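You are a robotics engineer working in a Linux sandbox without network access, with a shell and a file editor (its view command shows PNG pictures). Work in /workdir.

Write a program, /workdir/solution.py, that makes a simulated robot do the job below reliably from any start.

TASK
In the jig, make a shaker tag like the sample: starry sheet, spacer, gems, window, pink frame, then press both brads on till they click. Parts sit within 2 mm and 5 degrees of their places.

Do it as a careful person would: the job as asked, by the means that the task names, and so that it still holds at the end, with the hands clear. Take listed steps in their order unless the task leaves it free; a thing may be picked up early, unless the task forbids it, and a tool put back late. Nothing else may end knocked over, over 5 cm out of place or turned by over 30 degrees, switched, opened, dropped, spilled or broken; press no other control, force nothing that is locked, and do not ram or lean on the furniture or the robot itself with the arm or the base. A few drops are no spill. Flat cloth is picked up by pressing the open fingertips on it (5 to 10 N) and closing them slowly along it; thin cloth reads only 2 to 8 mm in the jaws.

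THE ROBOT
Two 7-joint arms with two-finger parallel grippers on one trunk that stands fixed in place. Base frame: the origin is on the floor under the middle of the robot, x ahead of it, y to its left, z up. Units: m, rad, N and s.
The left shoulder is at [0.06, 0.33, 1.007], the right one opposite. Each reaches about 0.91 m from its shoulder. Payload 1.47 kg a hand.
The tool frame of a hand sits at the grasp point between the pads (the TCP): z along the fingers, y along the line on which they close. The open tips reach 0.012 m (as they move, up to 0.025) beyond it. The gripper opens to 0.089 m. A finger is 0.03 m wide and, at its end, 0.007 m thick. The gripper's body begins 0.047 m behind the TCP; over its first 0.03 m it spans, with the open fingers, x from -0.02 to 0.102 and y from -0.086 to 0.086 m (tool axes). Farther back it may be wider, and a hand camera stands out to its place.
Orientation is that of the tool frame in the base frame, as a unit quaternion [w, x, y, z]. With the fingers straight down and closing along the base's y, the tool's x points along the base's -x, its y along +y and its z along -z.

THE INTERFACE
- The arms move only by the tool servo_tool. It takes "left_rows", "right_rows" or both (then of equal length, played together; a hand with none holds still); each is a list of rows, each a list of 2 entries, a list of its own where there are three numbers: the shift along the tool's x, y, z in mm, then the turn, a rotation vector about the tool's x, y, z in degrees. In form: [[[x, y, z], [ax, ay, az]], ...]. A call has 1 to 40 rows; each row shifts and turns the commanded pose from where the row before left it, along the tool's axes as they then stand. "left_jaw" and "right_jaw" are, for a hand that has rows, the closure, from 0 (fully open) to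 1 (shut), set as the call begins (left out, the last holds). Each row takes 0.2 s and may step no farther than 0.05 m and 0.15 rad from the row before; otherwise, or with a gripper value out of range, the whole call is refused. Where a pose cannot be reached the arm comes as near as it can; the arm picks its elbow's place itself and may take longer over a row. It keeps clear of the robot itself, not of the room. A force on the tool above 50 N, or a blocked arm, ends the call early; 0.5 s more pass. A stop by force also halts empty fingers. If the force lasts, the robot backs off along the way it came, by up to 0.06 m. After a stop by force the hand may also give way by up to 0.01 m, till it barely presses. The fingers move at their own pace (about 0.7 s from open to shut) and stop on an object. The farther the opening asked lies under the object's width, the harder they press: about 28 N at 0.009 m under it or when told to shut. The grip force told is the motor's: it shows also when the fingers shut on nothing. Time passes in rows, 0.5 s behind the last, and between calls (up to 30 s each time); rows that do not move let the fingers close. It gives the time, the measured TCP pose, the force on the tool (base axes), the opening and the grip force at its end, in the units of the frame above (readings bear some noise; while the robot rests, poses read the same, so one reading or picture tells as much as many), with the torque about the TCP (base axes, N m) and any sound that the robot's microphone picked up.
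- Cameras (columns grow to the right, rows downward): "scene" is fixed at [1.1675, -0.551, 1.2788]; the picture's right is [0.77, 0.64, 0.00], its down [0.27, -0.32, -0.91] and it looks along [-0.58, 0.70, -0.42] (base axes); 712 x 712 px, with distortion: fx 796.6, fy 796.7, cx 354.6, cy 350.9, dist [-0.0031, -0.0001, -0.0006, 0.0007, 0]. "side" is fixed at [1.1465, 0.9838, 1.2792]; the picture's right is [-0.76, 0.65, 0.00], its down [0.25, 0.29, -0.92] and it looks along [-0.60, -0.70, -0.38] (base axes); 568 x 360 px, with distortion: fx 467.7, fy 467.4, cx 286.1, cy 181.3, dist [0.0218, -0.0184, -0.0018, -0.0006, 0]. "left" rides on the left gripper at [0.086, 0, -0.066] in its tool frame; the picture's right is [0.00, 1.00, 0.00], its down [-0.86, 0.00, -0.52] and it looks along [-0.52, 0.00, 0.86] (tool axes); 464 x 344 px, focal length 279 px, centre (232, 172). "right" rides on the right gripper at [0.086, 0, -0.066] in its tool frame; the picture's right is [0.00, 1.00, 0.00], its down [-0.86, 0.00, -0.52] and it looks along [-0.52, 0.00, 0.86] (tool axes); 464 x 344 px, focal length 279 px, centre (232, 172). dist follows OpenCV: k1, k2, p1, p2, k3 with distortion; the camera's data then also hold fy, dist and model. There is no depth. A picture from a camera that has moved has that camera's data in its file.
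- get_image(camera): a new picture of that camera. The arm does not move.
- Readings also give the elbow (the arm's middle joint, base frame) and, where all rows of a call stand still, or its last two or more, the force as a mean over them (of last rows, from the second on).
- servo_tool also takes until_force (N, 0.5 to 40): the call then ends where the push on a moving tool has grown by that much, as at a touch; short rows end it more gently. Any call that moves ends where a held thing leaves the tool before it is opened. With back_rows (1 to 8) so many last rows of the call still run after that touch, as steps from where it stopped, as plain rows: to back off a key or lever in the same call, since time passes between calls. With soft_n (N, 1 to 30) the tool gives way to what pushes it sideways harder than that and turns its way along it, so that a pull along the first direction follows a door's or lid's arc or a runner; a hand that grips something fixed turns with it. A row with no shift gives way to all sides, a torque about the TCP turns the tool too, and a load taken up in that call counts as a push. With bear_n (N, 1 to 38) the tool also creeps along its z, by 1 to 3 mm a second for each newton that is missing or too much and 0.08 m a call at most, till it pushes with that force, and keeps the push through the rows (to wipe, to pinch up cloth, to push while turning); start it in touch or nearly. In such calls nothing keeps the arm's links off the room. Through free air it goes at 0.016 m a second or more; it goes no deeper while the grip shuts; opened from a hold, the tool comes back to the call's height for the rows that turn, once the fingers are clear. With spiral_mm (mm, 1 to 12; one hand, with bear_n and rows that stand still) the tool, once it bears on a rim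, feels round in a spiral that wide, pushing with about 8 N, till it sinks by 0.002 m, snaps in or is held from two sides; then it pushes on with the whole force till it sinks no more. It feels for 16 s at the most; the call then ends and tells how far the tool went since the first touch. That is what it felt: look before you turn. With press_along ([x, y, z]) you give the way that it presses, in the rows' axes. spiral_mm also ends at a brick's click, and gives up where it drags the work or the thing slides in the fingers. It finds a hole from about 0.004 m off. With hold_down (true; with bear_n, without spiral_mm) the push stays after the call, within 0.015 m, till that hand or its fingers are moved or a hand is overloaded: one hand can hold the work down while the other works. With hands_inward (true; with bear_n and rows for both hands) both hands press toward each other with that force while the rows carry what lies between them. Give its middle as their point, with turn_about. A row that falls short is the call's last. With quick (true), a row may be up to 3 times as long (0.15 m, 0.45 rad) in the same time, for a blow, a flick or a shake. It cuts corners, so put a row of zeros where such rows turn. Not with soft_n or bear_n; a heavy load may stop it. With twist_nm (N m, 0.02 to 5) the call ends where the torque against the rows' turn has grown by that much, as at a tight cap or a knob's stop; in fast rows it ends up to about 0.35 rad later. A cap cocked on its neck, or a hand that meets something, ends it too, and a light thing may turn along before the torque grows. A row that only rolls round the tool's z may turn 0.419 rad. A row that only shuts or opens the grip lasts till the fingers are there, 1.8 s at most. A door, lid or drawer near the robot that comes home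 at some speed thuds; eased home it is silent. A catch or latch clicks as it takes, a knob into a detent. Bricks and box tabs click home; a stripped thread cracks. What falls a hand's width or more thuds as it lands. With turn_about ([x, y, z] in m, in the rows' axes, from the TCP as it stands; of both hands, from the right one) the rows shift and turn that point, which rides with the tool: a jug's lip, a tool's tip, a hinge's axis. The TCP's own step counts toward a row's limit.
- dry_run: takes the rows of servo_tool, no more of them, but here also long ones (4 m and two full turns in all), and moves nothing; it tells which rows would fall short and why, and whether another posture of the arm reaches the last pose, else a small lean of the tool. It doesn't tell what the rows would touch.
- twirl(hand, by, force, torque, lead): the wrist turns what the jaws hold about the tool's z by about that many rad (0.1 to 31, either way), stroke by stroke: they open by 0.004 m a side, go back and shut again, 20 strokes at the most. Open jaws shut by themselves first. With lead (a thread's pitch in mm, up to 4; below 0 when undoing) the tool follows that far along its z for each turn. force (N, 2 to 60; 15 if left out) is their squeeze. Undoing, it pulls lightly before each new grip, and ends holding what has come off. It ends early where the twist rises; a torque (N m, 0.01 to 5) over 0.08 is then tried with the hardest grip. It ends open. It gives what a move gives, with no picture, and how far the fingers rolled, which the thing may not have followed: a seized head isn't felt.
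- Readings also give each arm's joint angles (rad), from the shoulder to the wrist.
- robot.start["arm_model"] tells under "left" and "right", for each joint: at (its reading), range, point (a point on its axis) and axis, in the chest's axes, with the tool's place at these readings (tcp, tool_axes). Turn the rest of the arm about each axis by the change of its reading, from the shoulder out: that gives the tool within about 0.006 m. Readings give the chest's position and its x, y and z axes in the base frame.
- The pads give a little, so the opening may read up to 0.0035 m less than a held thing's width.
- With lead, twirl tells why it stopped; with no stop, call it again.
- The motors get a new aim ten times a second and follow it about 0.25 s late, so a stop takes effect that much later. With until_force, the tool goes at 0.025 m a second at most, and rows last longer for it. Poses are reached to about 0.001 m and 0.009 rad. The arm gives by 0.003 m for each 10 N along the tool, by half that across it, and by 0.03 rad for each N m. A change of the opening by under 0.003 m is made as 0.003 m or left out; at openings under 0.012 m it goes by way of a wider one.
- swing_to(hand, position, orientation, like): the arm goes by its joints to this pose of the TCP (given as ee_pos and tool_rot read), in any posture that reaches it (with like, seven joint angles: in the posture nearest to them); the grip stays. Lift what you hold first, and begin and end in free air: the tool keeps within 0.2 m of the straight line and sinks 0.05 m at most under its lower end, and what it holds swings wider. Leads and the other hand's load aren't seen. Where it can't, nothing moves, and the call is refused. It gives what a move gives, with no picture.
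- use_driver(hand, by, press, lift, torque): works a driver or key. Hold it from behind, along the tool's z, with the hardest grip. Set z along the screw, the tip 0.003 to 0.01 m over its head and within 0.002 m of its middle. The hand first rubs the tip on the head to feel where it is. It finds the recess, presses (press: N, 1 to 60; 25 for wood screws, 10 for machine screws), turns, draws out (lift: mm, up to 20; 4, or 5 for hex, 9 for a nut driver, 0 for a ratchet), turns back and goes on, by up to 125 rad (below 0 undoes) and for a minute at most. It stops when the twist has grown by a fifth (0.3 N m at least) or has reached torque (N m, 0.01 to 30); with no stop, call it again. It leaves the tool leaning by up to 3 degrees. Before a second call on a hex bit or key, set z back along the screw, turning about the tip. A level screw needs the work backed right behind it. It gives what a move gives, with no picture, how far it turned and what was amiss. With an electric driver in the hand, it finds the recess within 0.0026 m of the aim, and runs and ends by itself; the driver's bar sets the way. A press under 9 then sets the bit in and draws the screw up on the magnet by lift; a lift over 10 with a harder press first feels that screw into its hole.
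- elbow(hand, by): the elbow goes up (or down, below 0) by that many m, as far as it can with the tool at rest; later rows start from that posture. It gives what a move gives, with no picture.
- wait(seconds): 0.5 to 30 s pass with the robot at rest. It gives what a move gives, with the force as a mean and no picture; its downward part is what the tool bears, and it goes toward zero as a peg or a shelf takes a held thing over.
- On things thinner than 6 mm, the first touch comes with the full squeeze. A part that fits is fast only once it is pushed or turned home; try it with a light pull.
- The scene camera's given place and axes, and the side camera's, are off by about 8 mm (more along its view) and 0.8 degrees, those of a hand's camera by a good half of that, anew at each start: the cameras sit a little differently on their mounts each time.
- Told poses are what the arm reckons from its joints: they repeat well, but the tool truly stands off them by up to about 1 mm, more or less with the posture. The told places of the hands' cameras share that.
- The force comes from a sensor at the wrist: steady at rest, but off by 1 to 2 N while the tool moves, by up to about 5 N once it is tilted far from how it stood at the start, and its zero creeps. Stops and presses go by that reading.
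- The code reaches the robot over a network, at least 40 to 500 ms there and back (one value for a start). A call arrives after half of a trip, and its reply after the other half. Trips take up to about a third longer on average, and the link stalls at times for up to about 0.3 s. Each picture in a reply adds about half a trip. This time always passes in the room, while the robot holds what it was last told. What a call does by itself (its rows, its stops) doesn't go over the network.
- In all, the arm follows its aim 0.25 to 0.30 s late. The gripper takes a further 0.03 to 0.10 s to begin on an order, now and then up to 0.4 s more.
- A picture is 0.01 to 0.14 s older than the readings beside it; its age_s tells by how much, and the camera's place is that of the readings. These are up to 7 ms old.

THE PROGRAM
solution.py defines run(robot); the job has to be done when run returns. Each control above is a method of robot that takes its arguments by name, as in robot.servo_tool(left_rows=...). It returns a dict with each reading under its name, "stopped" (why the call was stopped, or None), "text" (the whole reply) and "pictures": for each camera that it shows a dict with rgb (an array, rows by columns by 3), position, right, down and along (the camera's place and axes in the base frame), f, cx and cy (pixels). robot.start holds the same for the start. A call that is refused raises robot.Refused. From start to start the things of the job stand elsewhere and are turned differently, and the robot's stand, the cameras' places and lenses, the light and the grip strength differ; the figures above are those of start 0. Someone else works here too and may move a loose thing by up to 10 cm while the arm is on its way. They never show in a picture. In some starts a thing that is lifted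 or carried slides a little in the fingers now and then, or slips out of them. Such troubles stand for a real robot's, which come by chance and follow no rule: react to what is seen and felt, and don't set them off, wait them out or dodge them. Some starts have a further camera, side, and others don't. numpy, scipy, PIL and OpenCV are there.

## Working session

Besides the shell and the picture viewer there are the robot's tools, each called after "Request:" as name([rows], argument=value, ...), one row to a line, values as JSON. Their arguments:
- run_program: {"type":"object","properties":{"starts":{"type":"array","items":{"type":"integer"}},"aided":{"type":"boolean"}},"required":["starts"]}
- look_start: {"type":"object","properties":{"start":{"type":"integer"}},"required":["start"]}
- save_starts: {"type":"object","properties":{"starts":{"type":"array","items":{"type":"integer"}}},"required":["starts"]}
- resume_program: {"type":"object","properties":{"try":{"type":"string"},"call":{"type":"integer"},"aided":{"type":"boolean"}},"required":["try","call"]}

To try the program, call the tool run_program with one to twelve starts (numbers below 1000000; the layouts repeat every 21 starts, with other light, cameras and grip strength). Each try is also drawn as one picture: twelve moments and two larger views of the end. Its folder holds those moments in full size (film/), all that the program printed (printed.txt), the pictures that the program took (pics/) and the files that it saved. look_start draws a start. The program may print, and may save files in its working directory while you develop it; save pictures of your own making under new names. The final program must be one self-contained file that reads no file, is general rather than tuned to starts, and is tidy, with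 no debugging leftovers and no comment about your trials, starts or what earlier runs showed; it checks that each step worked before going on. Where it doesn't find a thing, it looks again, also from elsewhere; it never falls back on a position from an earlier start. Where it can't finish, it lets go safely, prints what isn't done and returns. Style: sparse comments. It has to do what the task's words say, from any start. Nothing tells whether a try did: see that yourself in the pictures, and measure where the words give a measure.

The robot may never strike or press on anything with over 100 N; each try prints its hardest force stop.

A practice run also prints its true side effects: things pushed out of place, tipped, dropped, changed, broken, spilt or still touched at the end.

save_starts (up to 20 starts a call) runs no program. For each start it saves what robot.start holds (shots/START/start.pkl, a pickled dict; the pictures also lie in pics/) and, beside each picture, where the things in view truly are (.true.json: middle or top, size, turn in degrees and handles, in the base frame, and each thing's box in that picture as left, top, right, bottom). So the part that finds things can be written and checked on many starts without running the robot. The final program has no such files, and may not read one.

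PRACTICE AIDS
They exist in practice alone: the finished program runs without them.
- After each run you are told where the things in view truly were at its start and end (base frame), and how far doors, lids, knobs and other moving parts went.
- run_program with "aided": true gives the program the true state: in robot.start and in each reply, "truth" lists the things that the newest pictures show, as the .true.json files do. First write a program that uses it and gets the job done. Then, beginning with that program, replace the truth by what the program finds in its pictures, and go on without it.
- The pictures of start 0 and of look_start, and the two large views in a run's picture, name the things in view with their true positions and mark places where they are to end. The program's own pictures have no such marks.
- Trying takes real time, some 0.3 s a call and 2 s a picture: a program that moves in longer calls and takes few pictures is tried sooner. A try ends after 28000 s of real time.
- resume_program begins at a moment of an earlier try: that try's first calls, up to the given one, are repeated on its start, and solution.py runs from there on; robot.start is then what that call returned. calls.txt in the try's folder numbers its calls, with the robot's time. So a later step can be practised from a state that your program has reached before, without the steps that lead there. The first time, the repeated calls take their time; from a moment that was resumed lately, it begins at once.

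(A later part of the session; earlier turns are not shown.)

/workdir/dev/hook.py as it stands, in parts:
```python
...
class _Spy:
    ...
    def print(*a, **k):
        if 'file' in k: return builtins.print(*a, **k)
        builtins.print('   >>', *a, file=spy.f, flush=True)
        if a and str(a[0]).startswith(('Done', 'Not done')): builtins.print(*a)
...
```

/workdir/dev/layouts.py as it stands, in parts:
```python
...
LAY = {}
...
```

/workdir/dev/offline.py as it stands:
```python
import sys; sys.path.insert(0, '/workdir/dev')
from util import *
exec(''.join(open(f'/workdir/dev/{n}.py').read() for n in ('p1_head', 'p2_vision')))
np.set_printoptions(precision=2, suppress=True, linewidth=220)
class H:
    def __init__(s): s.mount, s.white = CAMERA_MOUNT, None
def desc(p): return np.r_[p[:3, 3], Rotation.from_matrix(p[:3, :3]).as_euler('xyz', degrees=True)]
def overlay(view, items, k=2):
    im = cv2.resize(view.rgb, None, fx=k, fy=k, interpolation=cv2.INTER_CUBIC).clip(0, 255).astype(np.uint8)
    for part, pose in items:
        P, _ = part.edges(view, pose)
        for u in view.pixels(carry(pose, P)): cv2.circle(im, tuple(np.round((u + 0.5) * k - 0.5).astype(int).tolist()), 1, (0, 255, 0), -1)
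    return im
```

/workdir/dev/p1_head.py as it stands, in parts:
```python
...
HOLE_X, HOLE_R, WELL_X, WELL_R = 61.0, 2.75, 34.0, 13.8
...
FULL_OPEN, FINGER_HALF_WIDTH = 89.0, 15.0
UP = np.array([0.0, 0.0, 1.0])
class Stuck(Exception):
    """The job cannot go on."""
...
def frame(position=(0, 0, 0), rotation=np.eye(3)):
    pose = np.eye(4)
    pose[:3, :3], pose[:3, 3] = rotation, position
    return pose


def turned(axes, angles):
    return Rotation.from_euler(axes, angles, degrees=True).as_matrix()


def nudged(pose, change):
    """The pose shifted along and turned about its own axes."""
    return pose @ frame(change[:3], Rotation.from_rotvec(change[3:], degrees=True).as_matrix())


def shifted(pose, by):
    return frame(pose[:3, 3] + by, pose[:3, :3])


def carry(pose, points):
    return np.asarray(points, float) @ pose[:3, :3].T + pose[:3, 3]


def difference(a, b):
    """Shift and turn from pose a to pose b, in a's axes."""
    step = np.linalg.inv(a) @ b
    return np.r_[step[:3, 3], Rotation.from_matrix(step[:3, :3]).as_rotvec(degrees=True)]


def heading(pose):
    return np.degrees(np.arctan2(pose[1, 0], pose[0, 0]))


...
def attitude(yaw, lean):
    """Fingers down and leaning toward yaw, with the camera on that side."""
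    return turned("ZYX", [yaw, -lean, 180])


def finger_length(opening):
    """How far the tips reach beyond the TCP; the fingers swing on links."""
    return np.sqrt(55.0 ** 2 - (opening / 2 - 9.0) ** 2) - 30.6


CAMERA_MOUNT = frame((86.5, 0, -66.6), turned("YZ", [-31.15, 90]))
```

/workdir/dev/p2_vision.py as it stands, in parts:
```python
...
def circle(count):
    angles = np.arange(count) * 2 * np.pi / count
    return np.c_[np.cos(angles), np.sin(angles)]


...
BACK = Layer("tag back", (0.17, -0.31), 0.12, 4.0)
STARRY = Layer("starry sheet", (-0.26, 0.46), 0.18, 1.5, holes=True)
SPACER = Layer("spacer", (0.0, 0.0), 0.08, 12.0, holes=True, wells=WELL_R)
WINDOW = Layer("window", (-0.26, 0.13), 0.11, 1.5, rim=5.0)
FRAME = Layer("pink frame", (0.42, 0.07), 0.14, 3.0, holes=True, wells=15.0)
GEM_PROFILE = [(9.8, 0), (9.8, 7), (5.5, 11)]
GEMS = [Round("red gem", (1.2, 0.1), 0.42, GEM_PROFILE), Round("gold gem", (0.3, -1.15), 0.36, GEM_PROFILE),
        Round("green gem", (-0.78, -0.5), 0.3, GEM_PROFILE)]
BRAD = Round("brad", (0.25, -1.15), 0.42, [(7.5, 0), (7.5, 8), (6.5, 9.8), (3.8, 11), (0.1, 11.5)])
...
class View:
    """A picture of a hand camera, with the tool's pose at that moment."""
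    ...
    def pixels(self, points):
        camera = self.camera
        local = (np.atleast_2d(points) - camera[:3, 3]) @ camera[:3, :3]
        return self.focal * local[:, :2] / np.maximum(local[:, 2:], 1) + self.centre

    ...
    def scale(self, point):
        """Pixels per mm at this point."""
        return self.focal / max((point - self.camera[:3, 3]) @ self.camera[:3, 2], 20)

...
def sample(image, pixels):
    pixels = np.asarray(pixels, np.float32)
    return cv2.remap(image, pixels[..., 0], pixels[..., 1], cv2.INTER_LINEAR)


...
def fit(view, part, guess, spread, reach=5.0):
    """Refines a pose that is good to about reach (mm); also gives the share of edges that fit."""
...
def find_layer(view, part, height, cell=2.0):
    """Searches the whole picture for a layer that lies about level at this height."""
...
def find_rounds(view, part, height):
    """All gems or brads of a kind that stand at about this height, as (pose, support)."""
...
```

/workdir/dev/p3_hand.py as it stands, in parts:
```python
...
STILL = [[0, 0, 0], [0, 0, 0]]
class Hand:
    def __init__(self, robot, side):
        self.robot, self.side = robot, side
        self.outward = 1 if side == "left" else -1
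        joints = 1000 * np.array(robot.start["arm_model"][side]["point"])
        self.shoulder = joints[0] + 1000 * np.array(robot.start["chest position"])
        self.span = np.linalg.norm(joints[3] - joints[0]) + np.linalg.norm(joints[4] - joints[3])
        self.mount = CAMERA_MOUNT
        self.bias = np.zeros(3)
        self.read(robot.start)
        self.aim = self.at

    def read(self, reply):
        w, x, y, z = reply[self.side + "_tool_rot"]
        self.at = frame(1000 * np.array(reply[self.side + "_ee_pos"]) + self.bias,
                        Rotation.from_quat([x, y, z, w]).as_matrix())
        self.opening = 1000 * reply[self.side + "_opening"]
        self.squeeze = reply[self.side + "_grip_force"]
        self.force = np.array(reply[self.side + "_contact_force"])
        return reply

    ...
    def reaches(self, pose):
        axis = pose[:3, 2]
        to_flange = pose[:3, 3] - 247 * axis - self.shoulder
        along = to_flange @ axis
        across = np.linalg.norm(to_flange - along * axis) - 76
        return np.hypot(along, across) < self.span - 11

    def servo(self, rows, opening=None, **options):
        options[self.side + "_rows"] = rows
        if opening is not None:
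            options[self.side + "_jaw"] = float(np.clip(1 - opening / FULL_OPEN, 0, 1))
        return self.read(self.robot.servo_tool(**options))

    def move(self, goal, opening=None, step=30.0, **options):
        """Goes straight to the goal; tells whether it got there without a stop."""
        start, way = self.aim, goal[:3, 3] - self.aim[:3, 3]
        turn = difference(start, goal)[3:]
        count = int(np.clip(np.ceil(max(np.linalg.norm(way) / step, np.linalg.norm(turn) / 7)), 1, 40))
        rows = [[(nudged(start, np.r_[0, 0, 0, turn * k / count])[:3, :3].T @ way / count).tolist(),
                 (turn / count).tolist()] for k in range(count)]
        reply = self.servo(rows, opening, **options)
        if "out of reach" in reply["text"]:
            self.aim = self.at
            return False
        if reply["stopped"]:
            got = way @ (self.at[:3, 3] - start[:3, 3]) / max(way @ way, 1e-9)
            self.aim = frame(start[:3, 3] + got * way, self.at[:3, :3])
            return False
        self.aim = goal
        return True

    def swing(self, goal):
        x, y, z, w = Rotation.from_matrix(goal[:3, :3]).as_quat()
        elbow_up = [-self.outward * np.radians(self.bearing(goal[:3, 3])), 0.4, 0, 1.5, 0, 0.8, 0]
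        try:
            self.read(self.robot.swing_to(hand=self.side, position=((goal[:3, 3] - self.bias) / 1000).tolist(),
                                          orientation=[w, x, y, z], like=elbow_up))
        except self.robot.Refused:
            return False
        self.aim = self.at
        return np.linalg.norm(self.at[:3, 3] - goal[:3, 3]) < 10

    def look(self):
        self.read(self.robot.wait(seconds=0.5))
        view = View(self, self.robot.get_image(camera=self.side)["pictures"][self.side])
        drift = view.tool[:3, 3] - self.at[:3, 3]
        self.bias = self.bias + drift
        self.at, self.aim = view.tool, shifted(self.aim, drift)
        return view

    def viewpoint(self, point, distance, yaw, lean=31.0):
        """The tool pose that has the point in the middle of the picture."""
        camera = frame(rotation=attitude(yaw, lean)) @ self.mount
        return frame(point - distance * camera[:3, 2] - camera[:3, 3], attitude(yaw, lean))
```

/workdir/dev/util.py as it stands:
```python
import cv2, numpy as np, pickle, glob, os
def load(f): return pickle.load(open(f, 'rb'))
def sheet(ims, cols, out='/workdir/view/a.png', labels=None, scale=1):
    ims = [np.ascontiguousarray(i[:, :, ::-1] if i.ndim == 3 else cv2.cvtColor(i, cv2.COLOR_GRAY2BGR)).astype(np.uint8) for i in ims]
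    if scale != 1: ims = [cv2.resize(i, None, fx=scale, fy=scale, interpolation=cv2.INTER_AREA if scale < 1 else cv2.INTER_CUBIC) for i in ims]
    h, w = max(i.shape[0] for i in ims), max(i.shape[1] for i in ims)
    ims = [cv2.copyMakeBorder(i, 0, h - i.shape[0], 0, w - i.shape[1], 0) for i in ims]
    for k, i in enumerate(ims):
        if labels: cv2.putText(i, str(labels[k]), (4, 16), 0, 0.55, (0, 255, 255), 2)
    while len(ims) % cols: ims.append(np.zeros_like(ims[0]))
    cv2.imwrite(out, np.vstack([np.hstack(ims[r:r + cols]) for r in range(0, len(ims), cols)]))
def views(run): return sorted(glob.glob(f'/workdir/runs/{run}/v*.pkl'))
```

View /workdir/view/a.png

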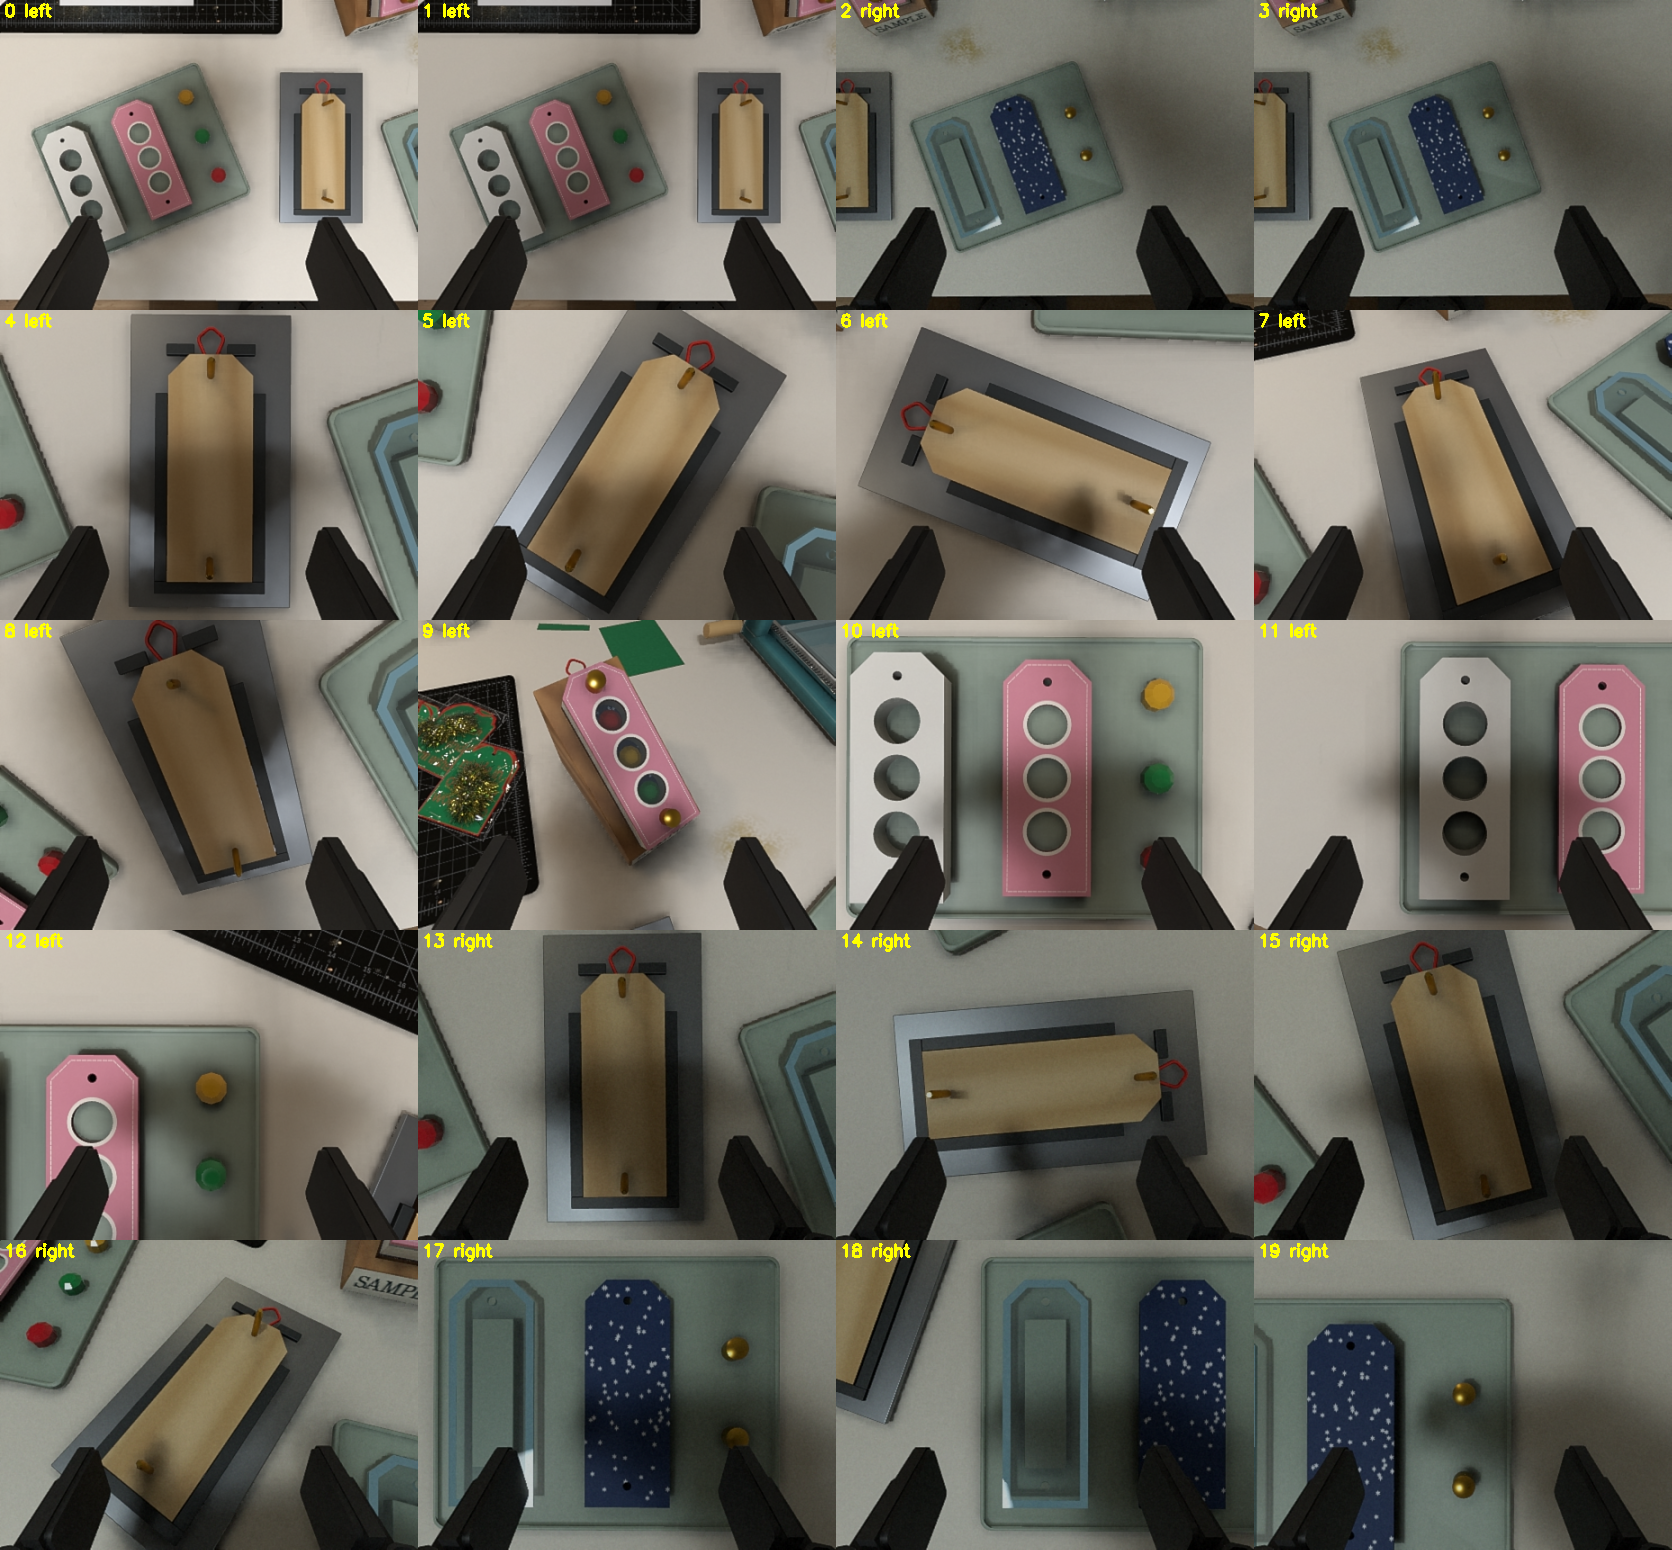

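```bash
cd /workdir/dev; python - <<'E'
from offline import *
from layouts import LAY
import json
for s in (2,7,20):
    P=[load(f) for f in views(f'009_start{s}')]
    for p in P:
        t=[t for t in (p['truth'] or []) if t['name']=='tag back']
        if t: print(s,t[0]); break
    for n,t in LAY[s].items(): print('  ',n, t if n=='brads' else (t['centre'],t['yaw']))
print(LAY[0])
E
cat ../runs/009_start2/log.txt | head -70 | cut -c1-200
```

```text
2 {'name': 'tag back', 'centre': [0.751, 0.17, 0.78], 'size': [0.056, 0.172, 0.031], 'yaw': -90.0, 'tilt': 0, 'foot_top_z': [0.765, 0.795]}
   starry sheet ([0.718, -0.06, 0.773], -80.0)
   thick spacer ([0.693, 0.461, 0.778], -97.0)
   clear window ([0.702, 0.028, 0.773], -80.0)
   front frame ([0.683, 0.371, 0.773], -97.0)
   red gem ([0.62, 0.305, 0.768], -97.0)
   gold gem ([0.729, 0.292, 0.768], -97.0)
   green gem ([0.674, 0.299, 0.768], -97.0)
   brads {(0.702, -0.138, 0.769), (0.761, -0.127, 0.769)}
7 {'name': 'tag back', 'centre': [0.751, 0.07, 0.78], 'size': [0.056, 0.172, 0.031], 'yaw': -90.0, 'tilt': 0, 'foot_top_z': [0.765, 0.795]}
   starry sheet ([0.695, -0.175, 0.773], -83.0)
   thick spacer ([0.671, 0.368, 0.778], -71.0)
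   clear window ([0.683, -0.086, 0.773], -83.0)
   front frame ([0.7, 0.283, 0.773], -71.0)
   red gem ([0.671, 0.196, 0.768], -71.0)
   gold gem ([0.775, 0.231, 0.768], -71.0)
   green gem ([0.723, 0.214, 0.768], -71.0)
   brads {(0.734, -0.244, 0.769), (0.674, -0.252, 0.769)}
   brad tray ([0.693, -0.16, 0.765], -83.0)
20 {'name': 'tag back', 'centre': [0.701, 0.17, 0.78], 'size': [0.056, 0.172, 0.031], 'yaw': -90.0, 'tilt': 0, 'foot_top_z': [0.765, 0.795]}
   starry sheet ([0.647, -0.081, 0.773], -107.0)
   thick spacer ([0.645, 0.49, 0.778], -71.0)
   clear window ([0.673, 0.005, 0.773], -107.0)
   front frame ([0.674, 0.405, 0.773], -71.0)
   red gem ([0.645, 0.318, 0.768], -71.0)
   gold gem ([0.749, 0.353, 0.768], -71.0)
   green gem ([0.697, 0.336, 0.768], -71.0)
   brads {(0.655, -0.16, 0.769), (0.597, -0.143, 0.769)}
   brad tray ([0.651, -0.067, 0.765], -107.0)
{'starry sheet': {'name': 'starry sheet', 'centre': [0.683, -0.118, 0.773], 'size': [0.056, 0.15, 0.002], 'yaw': -70.0, 'tilt': 0, 'foot_top_z': [0.772, 0.774]}, 'thick spacer': {'name': 'thick spacer', 'centre': [0.646, 0.428, 0.778], 'size': [0.056, 0.15, 0.012], 'yaw': -67.0, 'tilt': 0, 'foot_top_z': [0.772, 0.784], 'box': [88, 218, 157, 282]}, 'clear window': {'name': 'clear window', 'centre': [0.653, -0.033, 0.773], 'size': [0.056, 0.15, 0.002], 'yaw': -70.0, 'tilt': 0, 'foot_top_z': [0.772, 0.774]}, 'front frame': {'name': 'front frame', 'centre': [0.681, 0.345, 0.773], 'size': [0.056, 0.15, 0.003], 'yaw': -67.0, 'tilt': 0, 'foot_top_z': [0.772, 0.775], 'box': [51, 233, 84, 262]}, 'red gem': {'name': 'red gem', 'centre': [0.659, 0.256, 0.768], 'size': [0.02, 0.02, 0.011], 'yaw': -67.0, 'tilt': 0, 'foot_top_z': [0.763, 0.774], 'box': [35, 249, 48, 258]}, 'gold gem': {'name': 'gold gem', 'centre': [0.76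, 0.299, 0.768], 'size': [0.02, 0.02, 0.011], 'yaw': -67.0, 'tilt': 0, 'foot_top_z': [0.763, 0.774]}, 'green gem': {'name': 'green gem', 'centre': [0.709, 0.278, 0.768], 'size': [0.02, 0.02, 0.011], 'yaw': -67.0, 'tilt': 0, 'foot_top_z': [0.763, 0.774], 'box': [55, 267, 66, 276]}, 'brads': {(0.68, -0.197, 0.769), (0.736, -0.176, 0.769)}, 'brad tray': {'name': 'brad tray', 'centre': [0.678, -0.104, 0.765], 'size': [0.24, 0.19, 0.013], 'yaw': -70.0, 'tilt': 0, 'foot_top_z': [0.759, 0.772]}, 'tag back': {'name': 'tag back', 'centre': [0.701, 0.12, 0.78], 'size': [0.056, 0.172, 0.031], 'yaw': -90.0, 'tilt': 0, 'foot_top_z': [0.765, 0.795], 'box': [173, 201, 210, 270]}, 'tag jig': {'name': 'tag jig', 'centre': [0.695, 0.12, 0.764], 'size': [0.11, 0.2, 0.01], 'yaw': -90.0, 'tilt': 0, 'foot_top_z': [0.759, 0.768], 'box': [155, 189, 225, 272]}, 'gem tray': {'name': 'gem tray', 'centre': [0.675, 0.359, 0.765], 'size': [0.24, 0.19, 0.013], 'yaw': -67.0, 'tilt': 0, 'foot_top_z': [0.759, 0.772], 'box': [246, 160, 403, 276]}}
1 swing l t4 520.3 520.3 979.5 F [-0.6, 0.0, 0.2] o88.8 g0 q -0.3 -0.1 -0.1 2.2 0.0 0.8 -0.1 
   >> 648.8818778152497 [  60.   329.9 1007.1] True
2 swing r t7 520.5 -519.7 980.1 F [-0.2, 0.2, -0.2] o88.8 g0 q -0.4 -0.1 0.0 2.2 0.0 0.8 -0.1 
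   >> 648.8231669392626 [  60.  -330.1 1007.1] True
3 swing l t8 641.1 269.3 998.4 F [0.1, 0.0, 0.6] o88.8 g0 q -0.0 0.0 0.2 2.1 -0.2 0.5 0.2 
5 IMG left
6 IMG left
7 swing l t11 518.0 519.8 979.6 F [-0.1, -0.5, 0.3] o88.8 g0 q -0.3 -0.1 -0.1 2.2 0.0 0.8 -0.0 
8 swing r t14 641.0 -139.0 998.6 F [0.0, -0.2, -0.1] o88.8 g0 q 0.8 0.2 -0.5 2.0 -0.2 0.5 0.5 
10 IMG right
11 IMG right
12 swing r t17 518.3 -520.1 979.4 F [0.0, -0.5, 0.0] o88.8 g0 q -0.4 -0.1 0.0 2.2 0.0 0.8 -0.1 
   >> {'starry sheet': {'name': 'starry sheet', 'centre': [0.718, -0.06, 0.773], 'size': [0.056, 0.15, 0.002], 'yaw': -80.0, 'tilt': 0, 'foot_top_z': [0.772, 0.774]}, 'thick spacer': {'name': 'thick s
13 swing l t19 700.0 169.6 916.9 F [-0.7, 0.3, 0.1] o88.8 g0 q 0.5 0.4 -0.3 1.9 -0.1 0.3 0.4 
14 servo l t20 699.9 168.9 837.8 F [-0.1, 0.1, 0.1] o88.8 g0 q 0.5 0.6 -0.3 1.9 -0.1 0.2 0.4 
16 IMG left
17 servo l t24 707.3 143.8 828.1 F [-0.6, 0.1, 0.1] o88.8 g0 q 0.9 0.8 -0.7 1.6 -0.0 0.6 1.1 
19 IMG left
20 servo l t29 721.3 203.1 828.2 F [0.5, -0.2, 0.2] o88.8 g0 q -0.5 0.9 0.8 1.6 -0.1 0.6 -1.0 
22 IMG left
23 servo l t32 676.8 183.4 816.1 F [-0.2, 0.1, 0.1] o88.8 g0 q -0.2 0.8 0.6 2.2 0.3 -0.7 -0.6 
25 IMG left
26 servo l t36 726.5 171.2 847.4 F [-0.1, -0.1, -0.4] o88.8 g0 q 0.6 0.8 -0.5 1.4 0.5 0.9 -0.3 
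28 IMG left
29 servo l t38 699.2 168.7 917.8 F [-0.3, 0.5, 0.0] o88.8 g0 q 1.0 0.5 -0.7 1.9 0.4 0.4 0.0 
   >> True
30 servo l t40 863.3 138.4 911.2 F [-0.2, 0.0, -0.2] o88.8 g0 q 0.2 0.9 0.1 1.3 0.5 -0.2 -0.5 
32 IMG left
33 servo l t43 698.8 169.2 918.3 F [-0.3, 0.0, 0.0] o88.8 g0 q 1.0 0.5 -0.8 1.9 0.5 0.4 -0.0 
34 servo l t46 642.9 373.7 837.9 F [0.0, -0.1, 0.4] o88.8 g0 q 0.2 0.4 -0.2 2.1 1.0 0.2 -1.1 
36 IMG left
37 servo l t48 653.0 463.8 841.8 F [-0.2, 0.0, -0.1] o88.8 g0 q 0.0 0.4 -0.2 2.0 1.0 0.3 -1.2 
39 IMG left
40 servo l t52 688.3 296.1 832.1 F [0.0, 0.2, 0.1] o88.8 g0 q 0.4 0.5 -0.3 2.0 0.9 0.2 -0.8 
42 IMG left
43 servo l t56 689.2 294.1 931.5 F [-0.3, 0.1, 0.0] o88.8 g0 q 0.6 0.3 -0.6 2.0 0.6 0.4 -0.5 
44 swing l t57 519.0 519.5 980.5 F [-0.4, 0.2, 0.2] o88.8 g0 q -0.4 -0.1 -0.0 2.2 0.0 0.8 -0.1 
45 swing r t60 697.2 169.0 916.8 F [0.2, -0.5, 0.0] o88.8 g0 q 0.8 1.3 -0.3 0.4 -0.1 1.1 0.8 
46 servo r t63 688.1 131.6 815.6 F [0.2, 0.0, 0.2] o88.8 g0 q 0.7 1.0 -0.2 1.5 -0.3 -0.3 0.3 
48 IMG right
49 servo r t66 677.9 -66.7 836.4 F [0.1, -0.1, 0.2] o88.8 g0 q 0.6 0.6 -0.2 1.9 -0.1 0.2 0.4 
51 IMG right
52 servo r t69 662.6 19.6 837.0 F [-0.4, -0.4, 0.4] o88.8 g0 q 0.8 0.7 -0.3 1.7 -0.2 0.3 0.6 
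54 IMG right
55 servo r t73 721.3 -132.9 833.1 F [-0.4, -0.4, 0.1] o88.8 g0 q 0.4 0.6 -0.1 1.8 -0.1 0.2 0.2 
57 IMG right
58 servo r t76 721.0 -132.9 933.1 F [-0.4, -0.5, 0.0] o88.8 g0 q 0.4 0.5 -0.1 1.7 -0.1 0.4 0.2 
59 swing r t78 518.9 -518.9 980.1 F [-0.1, -0.6, 0.4] o88.8 g0 q -0.4 -0.1 0.0 2.2 0.0 0.8 -0.1 
```

```bash
cd /workdir/dev; python - <<'E'
from offline import *
from layouts import LAY
for s,c in ((2,(0.751,0.17)),(7,(0.751,0.07)),(20,(0.701,0.17))): LAY[s]['tag back']={'centre':[c[0],c[1],0.78]}
def slack(sg,corner,yaw,lean):
    R=attitude(yaw,lean); p=np.array(corner)-R@np.array([-15,0,22.]); z=R[:,2]
    d=p-247*z-[60,330*sg,1007]; al=d@z
    return 648.8-np.hypot(al,np.linalg.norm(d-al*z)-76)
def need(sg,pts,m=11):
    for lean in range(0,70,5):
        s=min(15,2.5/max(np.tan(np.radians(lean)),1e-3))
        ok=True
        for p,y in pts:
            y=np.degrees(np.arctan2(p[1]-330*sg,p[0]-60)) if y is None else y
            for z in (765,815):
                if slack(sg,[p[0]-s*np.cos(np.radians(y)),p[1]-s*np.sin(np.radians(y)),z],y,lean)<m: ok=False
        if ok: return lean
    return 99
for i in range(21):
    d=LAY[i]; b=1000*np.array(d['tag back']['centre'])-[11,0,0]; o=[]
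    for n in ['starry sheet','clear window','thick spacer','front frame']:
        y=d[n]['yaw']+90; c=1000*np.array(d[n]['centre']); u=np.array([np.cos(np.radians(y)),np.sin(np.radians(y)),0])
        o.append('/'.join(f"{min(need(sg,[(c+off*u,y),(b+[off,0,0],0)]) for sg in (1,-1))}" for off in (0,-30)))
    g=[min(need(sg,[(1000*np.array(d[n]['centre']),None),(b+[x,0,0],None)]) for sg in (1,-1)) for n,x in [('red gem',34),('gold gem',0),('green gem',-34)]]
    bb=[[[need(sg,[(1000*np.array(p),None),(b+[x,0,0],None)]) for sg in (1,-1)] for p in sorted(d['brads'])] for x in (-61,61)]
    print(i,b[:2].round(),o,g,'near',bb[0],'far',bb[1],[min(need(sg,[(b+[x,0,0],None)]) for sg in (1,-1)) for x in (-61,61)])
E
grep -n "reach" ../runs/00[4-8]*/printed.txt | head -20 | cut -c1-260
```

```text
0 [690. 120.] ['20/15', '0/0', '0/0', '0/0'] [0, 0, 0] near [[30, 5], [40, 5]] far [[30, 30], [40, 30]] [0, 5]
1 [640.  70.] ['0/0', '0/0', '0/0', '0/0'] [0, 0, 0] near [[25, 0], [35, 0]] far [[25, 10], [35, 10]] [0, 0]
2 [740. 170.] ['20/10', '5/0', '0/0', '0/0'] [5, 0, 0] near [[25, 25], [35, 25]] far [[25, 99], [35, 99]] [0, 15]
3 [690.  70.] ['10/5', '5/0', '0/0', '0/0'] [5, 0, 0] near [[30, 0], [45, 0]] far [[30, 25], [45, 25]] [0, 10]
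4 [690.  70.] ['10/5', '0/0', '0/0', '0/0'] [5, 0, 0] near [[30, 0], [40, 0]] far [[30, 25], [40, 25]] [0, 10]
5 [690. 170.] ['35/25', '5/0', '0/0', '0/0'] [0, 0, 0] near [[35, 15], [45, 15]] far [[35, 40], [45, 40]] [0, 5]
6 [640. -30.] ['0/0', '0/0', '0/0', '0/0'] [0, 0, 0] near [[45, 0], [99, 0]] far [[45, 0], [99, 0]] [0, 0]
7 [740.  70.] ['25/15', '15/5', '5/0', '5/0'] [15, 5, 0] near [[40, 10], [99, 10]] far [[40, 35], [99, 35]] [0, 20]
8 [740. -30.] ['10/5', '10/5', '20/10', '20/10'] [20, 15, 10] near [[99, 0], [99, 0]] far [[99, 25], [99, 25]] [0, 25]
9 [690. 120.] ['15/5', '5/0', '0/0', '0/0'] [0, 0, 0] near [[15, 5], [30, 5]] far [[15, 30], [30, 30]] [0, 5]
10 [690.  70.] ['10/5', '10/5', '0/0', '0/0'] [5, 0, 0] near [[45, 0], [99, 0]] far [[45, 25], [99, 25]] [0, 10]
11 [690.  70.] ['10/5', '10/5', '0/0', '0/0'] [5, 0, 0] near [[20, 0], [40, 0]] far [[20, 25], [40, 25]] [0, 10]
12 [740.  70.] ['25/15', '15/10', '5/0', '5/0'] [15, 5, 0] near [[45, 10], [99, 10], [99, 10]] far [[45, 35], [99, 35], [99, 35]] [0, 20]
13 [690.  20.] ['5/0', '5/0', '0/0', '0/0'] [5, 5, 0] near [[55, 0], [99, 0]] far [[55, 20], [99, 20]] [0, 15]
14 [640. -30.] ['0/0', '0/0', '0/0', '0/0'] [5, 0, 0] near [[99, 0], [99, 0]] far [[99, 0], [99, 0]] [0, 0]
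15 [690. 120.] ['15/10', '5/0', '0/0', '0/0'] [0, 0, 0] near [[15, 5], [30, 5]] far [[15, 30], [30, 30]] [0, 5]
16 [690. 170.] ['5/0', '0/0', '0/0', '0/0'] [0, 0, 0] near [[5, 15], [20, 15]] far [[5, 40], [20, 40]] [0, 5]
17 [740. -30.] ['10/5', '10/5', '20/10', '20/10'] [20, 15, 10] near [[50, 0], [99, 0], [99, 0]] far [[50, 25], [99, 25], [99, 25]] [0, 25]
18 [690. 120.] ['20/15', '0/0', '0/0', '0/0'] [0, 0, 0] near [[25, 5], [35, 5]] far [[25, 30], [35, 30]] [0, 5]
19 [640.  20.] ['0/0', '0/0', '0/0', '0/0'] [0, 0, 0] near [[35, 0], [50, 0]] far [[35, 5], [50, 5]] [0, 5]
20 [690. 170.] ['5/0', '0/0', '0/0', '0/0'] [0, 0, 0] near [[5, 15], [15, 15]] far [[5, 40], [15, 40]] [0, 5]
```

```bash
cd /workdir/dev; python - <<'E'
from offline import *
# measure frame ring radius, gem and brad silhouettes by overlay
P=[load(f) for f in views('009_start0')]
ims=[]
h=H(); View(h,P[0]); v=View(h,P[10])
pose,s=find_layer(v,FRAME,775); pose,s=fit(v,FRAME,pose,(10,10,10,2,2,5)); print(desc(pose),s)
for x in (-34,0,34):
    r=np.arange(10,20,0.25); px=v.pixels(carry(pose,np.array([[x+q*c[0],q*c[1],0] for q in r for c in circle(36)]))).reshape(len(r),36,2)
    prof=sample(v.light,px).mean(1); d=np.gradient(prof); print(x,r[d.argmax()],r[d.argmin()], np.round(d[8:32],0))
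def crop(v,items,c,k=6,w=36):
    im=overlay(v,items,k); u=(v.pixels(c)[0]*k).astype(int); return cv2.getRectSubPix(im,(2*w*k,2*w*k),tuple(map(float,u)))
v=View(h,P[12])
for g in GEMS:
    for pose,s in find_rounds(v,g,pose[2,3]*0+763): ims.append(crop(v,[(g,pose)],pose[:3,3]+5*UP)); print(g.name,desc(pose),s)
import glob
h=H()
for i in range(20):
    p=load(f'/workdir/runs/007_start1/l{i}.pkl')
    try: v=View(h,p)
    except Exception as e: print(type(p),e); break
    for g in GEMS+[BRAD]:
        for pose,s in find_rounds(v,g,763):
            if v.scale(pose[:3,3])>1.7 and len(ims)<12: ims.append(crop(v,[(g,pose)],pose[:3,3]+5*UP)); print(i,g.name,desc(pose)[:3],s)
sheet(ims,4,scale=0.9)
E
```

```text
[678.54 343.62 778.18   0.42   0.38  22.58] 1.0
-34 13.0 15.25 [ 2.  7. 11. 14. 14. 10.  5.  2. -0. -2. -4. -6. -8. -9. -8. -6. -3. -2. -1. -0.  0.  0.  0.  0.]
0 12.75 15.25 [  4.   8.  13.  16.  16.  11.   6.   2.  -0.  -2.  -4.  -7.  -9. -10.  -9.  -6.  -4.  -2.  -1.  -0.   0.   0.   0.   0.]
34 12.75 15.25 [  3.   9.  17.  21.  20.  14.   8.   2.  -1.  -4.  -6. -10. -13. -14. -12.  -9.  -5.  -2.  -1.  -0.  -0.  -0.  -0.  -0.]
gold gem [757.33 297.73 763.79  -0.     0.     0.  ] 0.9722222222222222
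green gem [705.04 276.12 763.31   0.     0.     0.  ] 0.75
2 gold gem [689.71 177.24 762.68] 0.6388888888888888
2 green gem [634.52 177.7  762.36] 0.9444444444444444
2 brad [691.29 176.12 763.  ] 0.5833333333333334
10 green gem [662.68 167.56 762.69] 0.8333333333333334
18 brad [ 639.53 -263.74  763.85] 0.9444444444444444
```

View /workdir/view/a.png

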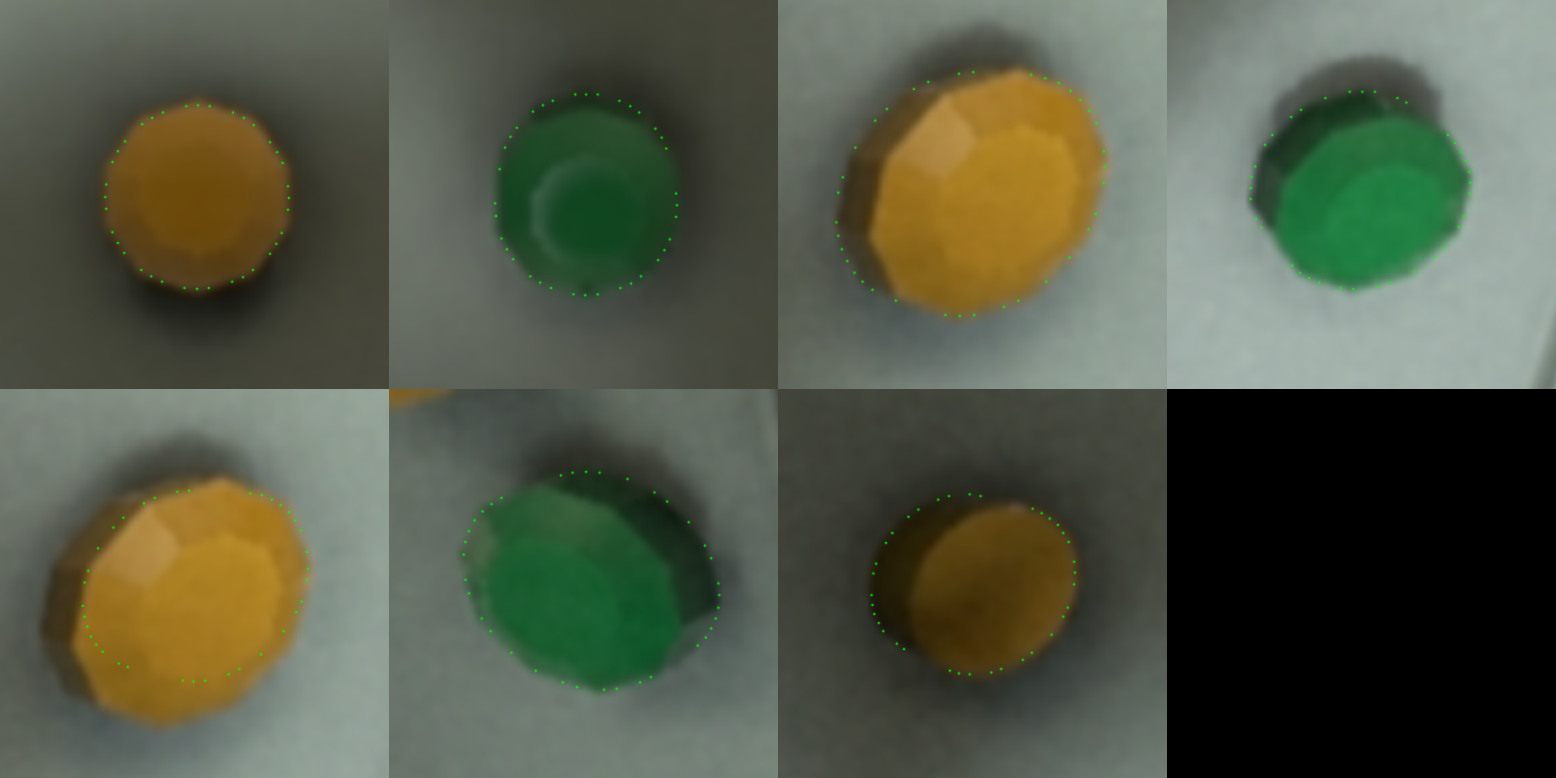

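```bash
cd /workdir/dev; sed -i 's/wells=15.0)/wells=15.2)/' p2_vision.py
python - <<'E'
import re
s=open('p3_hand.py').read()
s=s.replace("        self.mount = CAMERA_MOUNT\n","        self.mount, self.white = CAMERA_MOUNT, None\n")
s=s.replace("        self.aim = self.at\n\n    def read","\n    def read")
a=s.index("    def move("); b=s.index("    def swing(")
s=s[:a]+'''    def move(self, goal, opening=None, step=30.0, **options):
        """Goes straight to the goal; tells whether it got there without a stop."""
        start, way = self.at, goal[:3, 3] - self.at[:3, 3]
        turn = difference(start, goal)[3:]
        count = int(np.clip(np.ceil(max(np.linalg.norm(way) / step, np.linalg.norm(turn) / 7)), 1, 40))
        rows = [[(nudged(start, np.r_[0, 0, 0, turn * k / count])[:3, :3].T @ way / count).tolist(),
                 (turn / count).tolist()] for k in range(count)]
        reply = self.servo(rows, opening, **options)
        return not reply["stopped"] and "out of reach" not in reply["text"]

    def rise(self, by, **options):
        return self.move(shifted(self.at, by * UP), **options)

    def grip(self, opening):
        self.servo([STILL] * 2, opening)

'''+s[b:]
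s=s.replace("        self.aim = self.at\n        return np.linalg","        return np.linalg")
s=s.replace("""        drift = view.tool[:3, 3] - self.at[:3, 3]
        self.bias = self.bias + drift
        self.at, self.aim = view.tool, shifted(self.aim, drift)
""","""        self.bias = self.bias + view.tool[:3, 3] - self.at[:3, 3]
        self.at = view.tool
""")
open('p3_hand.py','w').write(s)
E
cat > p4_job.py <<'E'

# ---------------------------------------------------------------- the job

BENCH = 760.0
TRAY, PEDESTAL, POST, CLEAR = -6.5, 2.5, 25.5, 34.0  # heights over the tag back's face
LAYERS = [STARRY, SPACER, WINDOW, FRAME]


def desc(p): return np.r_[p[:3, 3], Rotation.from_matrix(p[:3, :3]).as_euler('xyz', degrees=True)]


def pad_offset(lean):
    return min(FINGER_HALF_WIDTH, 2.5 / np.tan(np.radians(max(lean, 1))))


def fingertips(point, yaw, lean, opening):
    rotation = attitude(yaw, lean)
    corner = point - turned("z", yaw)[:, 0] * pad_offset(lean)
    return frame(corner - rotation @ (-FINGER_HALF_WIDTH, 0, finger_length(opening)), rotation)


def grasp(part, pose, yaw, lean):
    if isinstance(part, Layer):
        low = -min(part.thickness + 3.5, 8)
    else:
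        low = 3.5 - pad_offset(lean) * np.tan(np.radians(lean))
    return fingertips(pose[:3, 3] + low * UP, yaw, lean, part.width)


def tip_height(pose, opening):
    return carry(pose, [(x, 0, finger_length(opening)) for x in (-15, 15)])[:, 2].min()


class Job:
    def __init__(self, robot):
        self.hands = [Hand(robot, side) for side in ("left", "right")]
        self.active = None
        self.places = {}
        self.level = BENCH + 10

    def park(self, hand):
        hand.swing(frame((520, 520 * hand.outward, self.level + 210), attitude(20 * hand.outward, 15)))

    def go(self, hand, goal, opening=None):
        if hand is not self.active:
            if self.active:
                self.active.rise(40)
                self.park(self.active)
            self.active = hand
            hand.swing(shifted(goal, 60 * UP))
        if not hand.move(goal, opening):
            print("MOVE FAILED", desc(goal))

    def rest_height(self, part):
        if part is BACK:
            return self.level
        return self.level + (PEDESTAL + part.thickness if isinstance(part, Layer) else TRAY)

    def survey(self):
        for hand in self.hands:
            self.park(hand)
        for hand, y in zip(self.hands[::-1], (-140, 270)):
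            self.go(hand, hand.viewpoint(np.array([680, y, self.level]), 330, 0))
            self.note(hand.look())
        if BACK not in self.places:
            self.go(hand, hand.viewpoint(np.array([680, 70, self.level]), 330, 0))
            self.note(hand.look())

    def note(self, view):
        for part in [BACK] + LAYERS:
            pose, support = find_layer(view, part, self.rest_height(part))
            if support > max(0.5, self.places.get(part, (0, 0))[1]):
                self.places[part] = pose, support
        for part in GEMS:
            for pose, support in find_rounds(view, part, self.rest_height(part)):
                if support > self.places.get(part, (0, 0))[1]:
                    self.places[part] = pose, support
        if view.hand.side == "right":
            self.brads = [p for p, s in find_rounds(view, BRAD, self.rest_height(BRAD)) if p[0, 3] < 790]
        print({p.name: (desc(v[0]), round(v[1], 2)) for p, v in self.places.items()})

    def calibrate(self, hand):
        back = self.places[BACK][0]
        options = {}
        bearing = hand.bearing(back[:3, 3])
        for yaw, lean, aside in itertools.product((heading(back), bearing - 40, bearing + 40), (31, 10, 45, 58), (0, -50, 50)):
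            goal = hand.viewpoint(back[:3, 3] + attitude(yaw, 0)[:, 1] * aside, 170, yaw, lean)
            if hand.reaches(goal) and (lean == 31 or aside == 0 or yaw == heading(back)):
                options[yaw / 50, lean / 25, aside / 50] = goal
        chosen = [next(iter(options))]
        while len(chosen) < min(7, len(options)):
            chosen.append(max(options, key=lambda key: min(np.linalg.norm(np.subtract(key, c)) for c in chosen)))
        views = []
        for key in sorted(chosen):
            self.go(hand, options[key])
            view = hand.look()
            pose, support = find_layer(view, BACK, self.level)
            print(np.array(key) * (50, 25, 50), support)
            if support > 0.5:
                views.append((view, pose))
        hand.back, error = calibrate(hand, views, frame(back[:3, 3], turned("z", heading(back))))
        print("cal", hand.side, difference(CAMERA_MOUNT, hand.mount), desc(hand.back), error)
        for view, _ in views:
            print("    ", difference(hand.back, fit(view, BACK, hand.back, (10, 10, 10, 0.01, 0.01, 5), 2)[0]))
        self.level = hand.back[2, 3]

    def plan(self, part, pose, seat):
        for lean in range(0, 50, 5):
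            for hand in sorted(self.hands, key=lambda h: abs(h.shoulder[1] - pose[1, 3])):
                target = hand.back @ frame(seat)
                if isinstance(part, Layer):
                    yaws = heading(pose), heading(target)
                else:
                    yaws = hand.bearing(pose[:3, 3]), hand.bearing(target[:3, 3])
                    if part is not BRAD:
                        yaws = yaws[0], np.clip(yaws[1], heading(target) - 20, heading(target) + 20)
                if all(hand.reaches(shifted(grasp(part, p, yaw, lean), up * UP))
                       for p, yaw in zip((pose, target), yaws) for up in (0, 45)):
                    return hand, lean, yaws
        raise Stuck("no reach")

    def at_height(self, pose, opening, height):
        return shifted(pose, (self.level + height - tip_height(pose, opening)) * UP)

    def put(self, part, pose, seat):
        layer = isinstance(part, Layer)
        hand, lean, yaws = self.plan(part, pose, seat)
        print("PUT", part.name, hand.side, lean, yaws)
        opening = part.width + (14 if layer else 11)
        for _ in range(3):
            yaw = heading(pose) if layer else yaws[0]
            self.go(hand, self.at_height(grasp(part, pose, yaw, lean), opening, CLEAR), opening)
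            view = hand.look()
            if layer:
                found, support = find_layer(view, part, self.rest_height(part))
            else:
                found, support = min(find_rounds(view, part, self.rest_height(part)), key=lambda r: np.linalg.norm(r[0][:3, 3] - pose[:3, 3]))
            moved, pose = np.linalg.norm(found[:2, 3] - pose[:2, 3]), found
            print("seen", desc(pose), support)
            if moved < 2:
                break
        goal = grasp(part, pose, heading(pose) if layer else yaw, lean)
        hand.move(shifted(goal, 20 * UP))
        if layer:
            hand.move(goal, step=2, until_force=4)
        else:
            hand.move(shifted(goal, -7 * UP), step=1, until_force=3)
            print("floor", tip_height(hand.at, hand.opening) - self.level)
            hand.move(goal)
        hand.grip(part.width - (3 if part.thickness < 2 else 10))
        hold = np.linalg.inv(hand.at) @ pose
        hand.rise(self.level + CLEAR + 4 - tip_height(hand.at, hand.opening), step=10)

        def refit(hold):
            view = hand.look()
            spread = (5, 2, 3, 3, 5, 3) if layer else (3, 0.5, 0.7, 0.01, 0.01, 0.01)
            new, support = fit(view, part, view.tool @ hold, spread, 3)
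            print("hold change", difference(view.tool @ hold, new), round(support, 2))
            return np.linalg.inv(view.tool) @ new
        hold = refit(hold)
        target = hand.back @ frame(seat)
        if not layer:
            target = frame(target[:3, 3], turned("z", yaws[1] - yaw + heading(pose)))
        bottom = part.thickness if layer else 0
        above = lambda h: shifted(target, (self.level + h + bottom - target[2, 3]) * UP) @ np.linalg.inv(hold)
        hand.move(above(CLEAR + 8))
        hand.move(above(POST + 3) if layer or part is BRAD else above(POST - 3), step=10)
        for _ in range(4):
            hold = refit(hold)
            goal = above(POST + 3) if layer or part is BRAD else above(POST - 3)
            error = difference(hand.at, goal)
            print("align", error)
            if np.linalg.norm(error[:3]) < 0.3 and np.linalg.norm(error[3:]) < 0.5:
                break
            hand.move(goal)
        free = hand.move(shifted(target, -2 * UP) @ np.linalg.inv(hold), step=1, until_force=3)
        print("down", free, difference(target, hand.at @ hold))
        refit(hold)
        if part is BRAD:
            for force in (10, 20):
                hand.move(shifted(hand.at, -14 * UP), step=0.5, until_force=force)
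                print("press", difference(target, hand.at @ hold))
            refit(hold)
        hand.grip(part.width + 7)
        hand.rise(self.level + CLEAR + 10 - tip_height(hand.at, hand.opening), step=10)
        view = hand.look()
        new, support = fit(view, part, target, (5, 5, 5, 3, 3, 3) if layer else (3, 3, 0.5, 0.01, 0.01, 0.01), 3)
        print("RESULT", part.name, difference(target, new), support)

    def do(self):
        self.survey()
        for hand in self.hands:
            self.calibrate(hand)
        z = 0
        for part in LAYERS:
            z += part.thickness
            self.put(part, self.places[part][0], (0, 0, z))
            if part is SPACER:
                for gem, x in zip(GEMS, (WELL_X, 0, -WELL_X)):
                    self.put(gem, self.places[gem][0], (x, 0, STARRY.thickness))
        for pose, x in zip(self.brads, (HOLE_X, -HOLE_X)):
            self.put(BRAD, pose, (x, 0, z))
        self.active.rise(50)
        self.park(self.active)


def run(robot):
    Job(robot).do()
E
cat > build.sh <<'E'
#!/bin/bash
cd /workdir; cat dev/p1_head.py dev/p2_vision.py dev/p3_hand.py dev/p4_job.py $( [ "$1" = final ] || echo dev/hook.py ) > solution.py; python -m py_compile solution.py; rm -rf __pycache__
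E
chmod +x build.sh; ./build.sh
```

```text
(no output)
```

Request:
run_program(starts=[1], aided=true)

```text
start 1: the program ran to its end; ended at 498 s after 337 calls; force stops 0; side effects: none; picture: runs/010_start1/film.png
truly, at the start (base frame, m): starry sheet middle [0.61, -0.192, 0.773], turned -86.0 degrees; thick spacer middle [0.641, 0.343, 0.778], turned -90.0 degrees; clear window middle [0.605, -0.102, 0.773], turned -86.0 degrees; front frame middle [0.641, 0.253, 0.773], turned -90.0 degrees; red gem middle [0.585, 0.18, 0.768], turned -90.0 degrees; gold gem middle [0.695, 0.179, 0.768], turned -90.0 degrees; green gem middle [0.64, 0.18, 0.768], turned -90.0 degrees; brass brad middle [0.585, -0.266, 0.769], turned -86.0 degrees; brass brad middle [0.645, -0.262, 0.769], turned -86.0 degrees; brad tray middle [0.609, -0.177, 0.765], turned -86.0 degrees; tag back middle [0.651, 0.07, 0.78], turned -90.0 degrees; tag jig middle [0.645, 0.07, 0.764], turned -90.0 degrees; gem tray middle [0.641, 0.268, 0.765], turned -90.0 degrees
truly, at the end (base frame, m): starry sheet middle [0.641, 0.071, 0.771], turned -90.0 degrees; thick spacer middle [0.641, 0.071, 0.778], turned -90.0 degrees; clear window middle [0.641, 0.07, 0.785], turned -90.0 degrees; front frame middle [0.641, 0.071, 0.787], turned -90.0 degrees; red gem middle [0.676, 0.07, 0.777], turned -96.0 degrees; gold gem middle [0.642, 0.071, 0.777], turned -100.0 degrees; green gem middle [0.608, 0.07, 0.777], turned -100.0 degrees; brass brad middle [0.585, -0.266, 0.769], turned -86.0 degrees; brass brad middle [0.702, 0.071, 0.796], turned -64.0 degrees; gem tray middle [0.641, 0.268, 0.765], turned -90.0 degrees; paper sheet middle [0.831, 0.605, 0.761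], its own corners [[0.81, 0.732, 0.759], [0.707, 0.638, 0.759], [0.852, 0.478, 0.762], [0.955, 0.572, 0.762]], 100% lying open; paper sheet middle [0.834, 0.61, 0.761], its own corners [[0.81, 0.736, 0.759], [0.709, 0.64, 0.759], [0.857, 0.483, 0.762], [0.959, 0.579, 0.762]], 100% lying open; brad tray middle [0.61, -0.177, 0.765], turned -86.0 degrees
truly, parts that move: cover of the winter card turns from 0 (shut) to 170 (open) degrees: -0 at the start, -0 to -0 on the way, -0 at the end; press cover plate turns from 0 (shut) to 108 (open) degrees: 0 at the start, 0 to 0 on the way, 0 at the end; press bed slides from 0 (shut) to 250 (open) mm: 0 at the start, 0 to 0 on the way, 0 at the end
```

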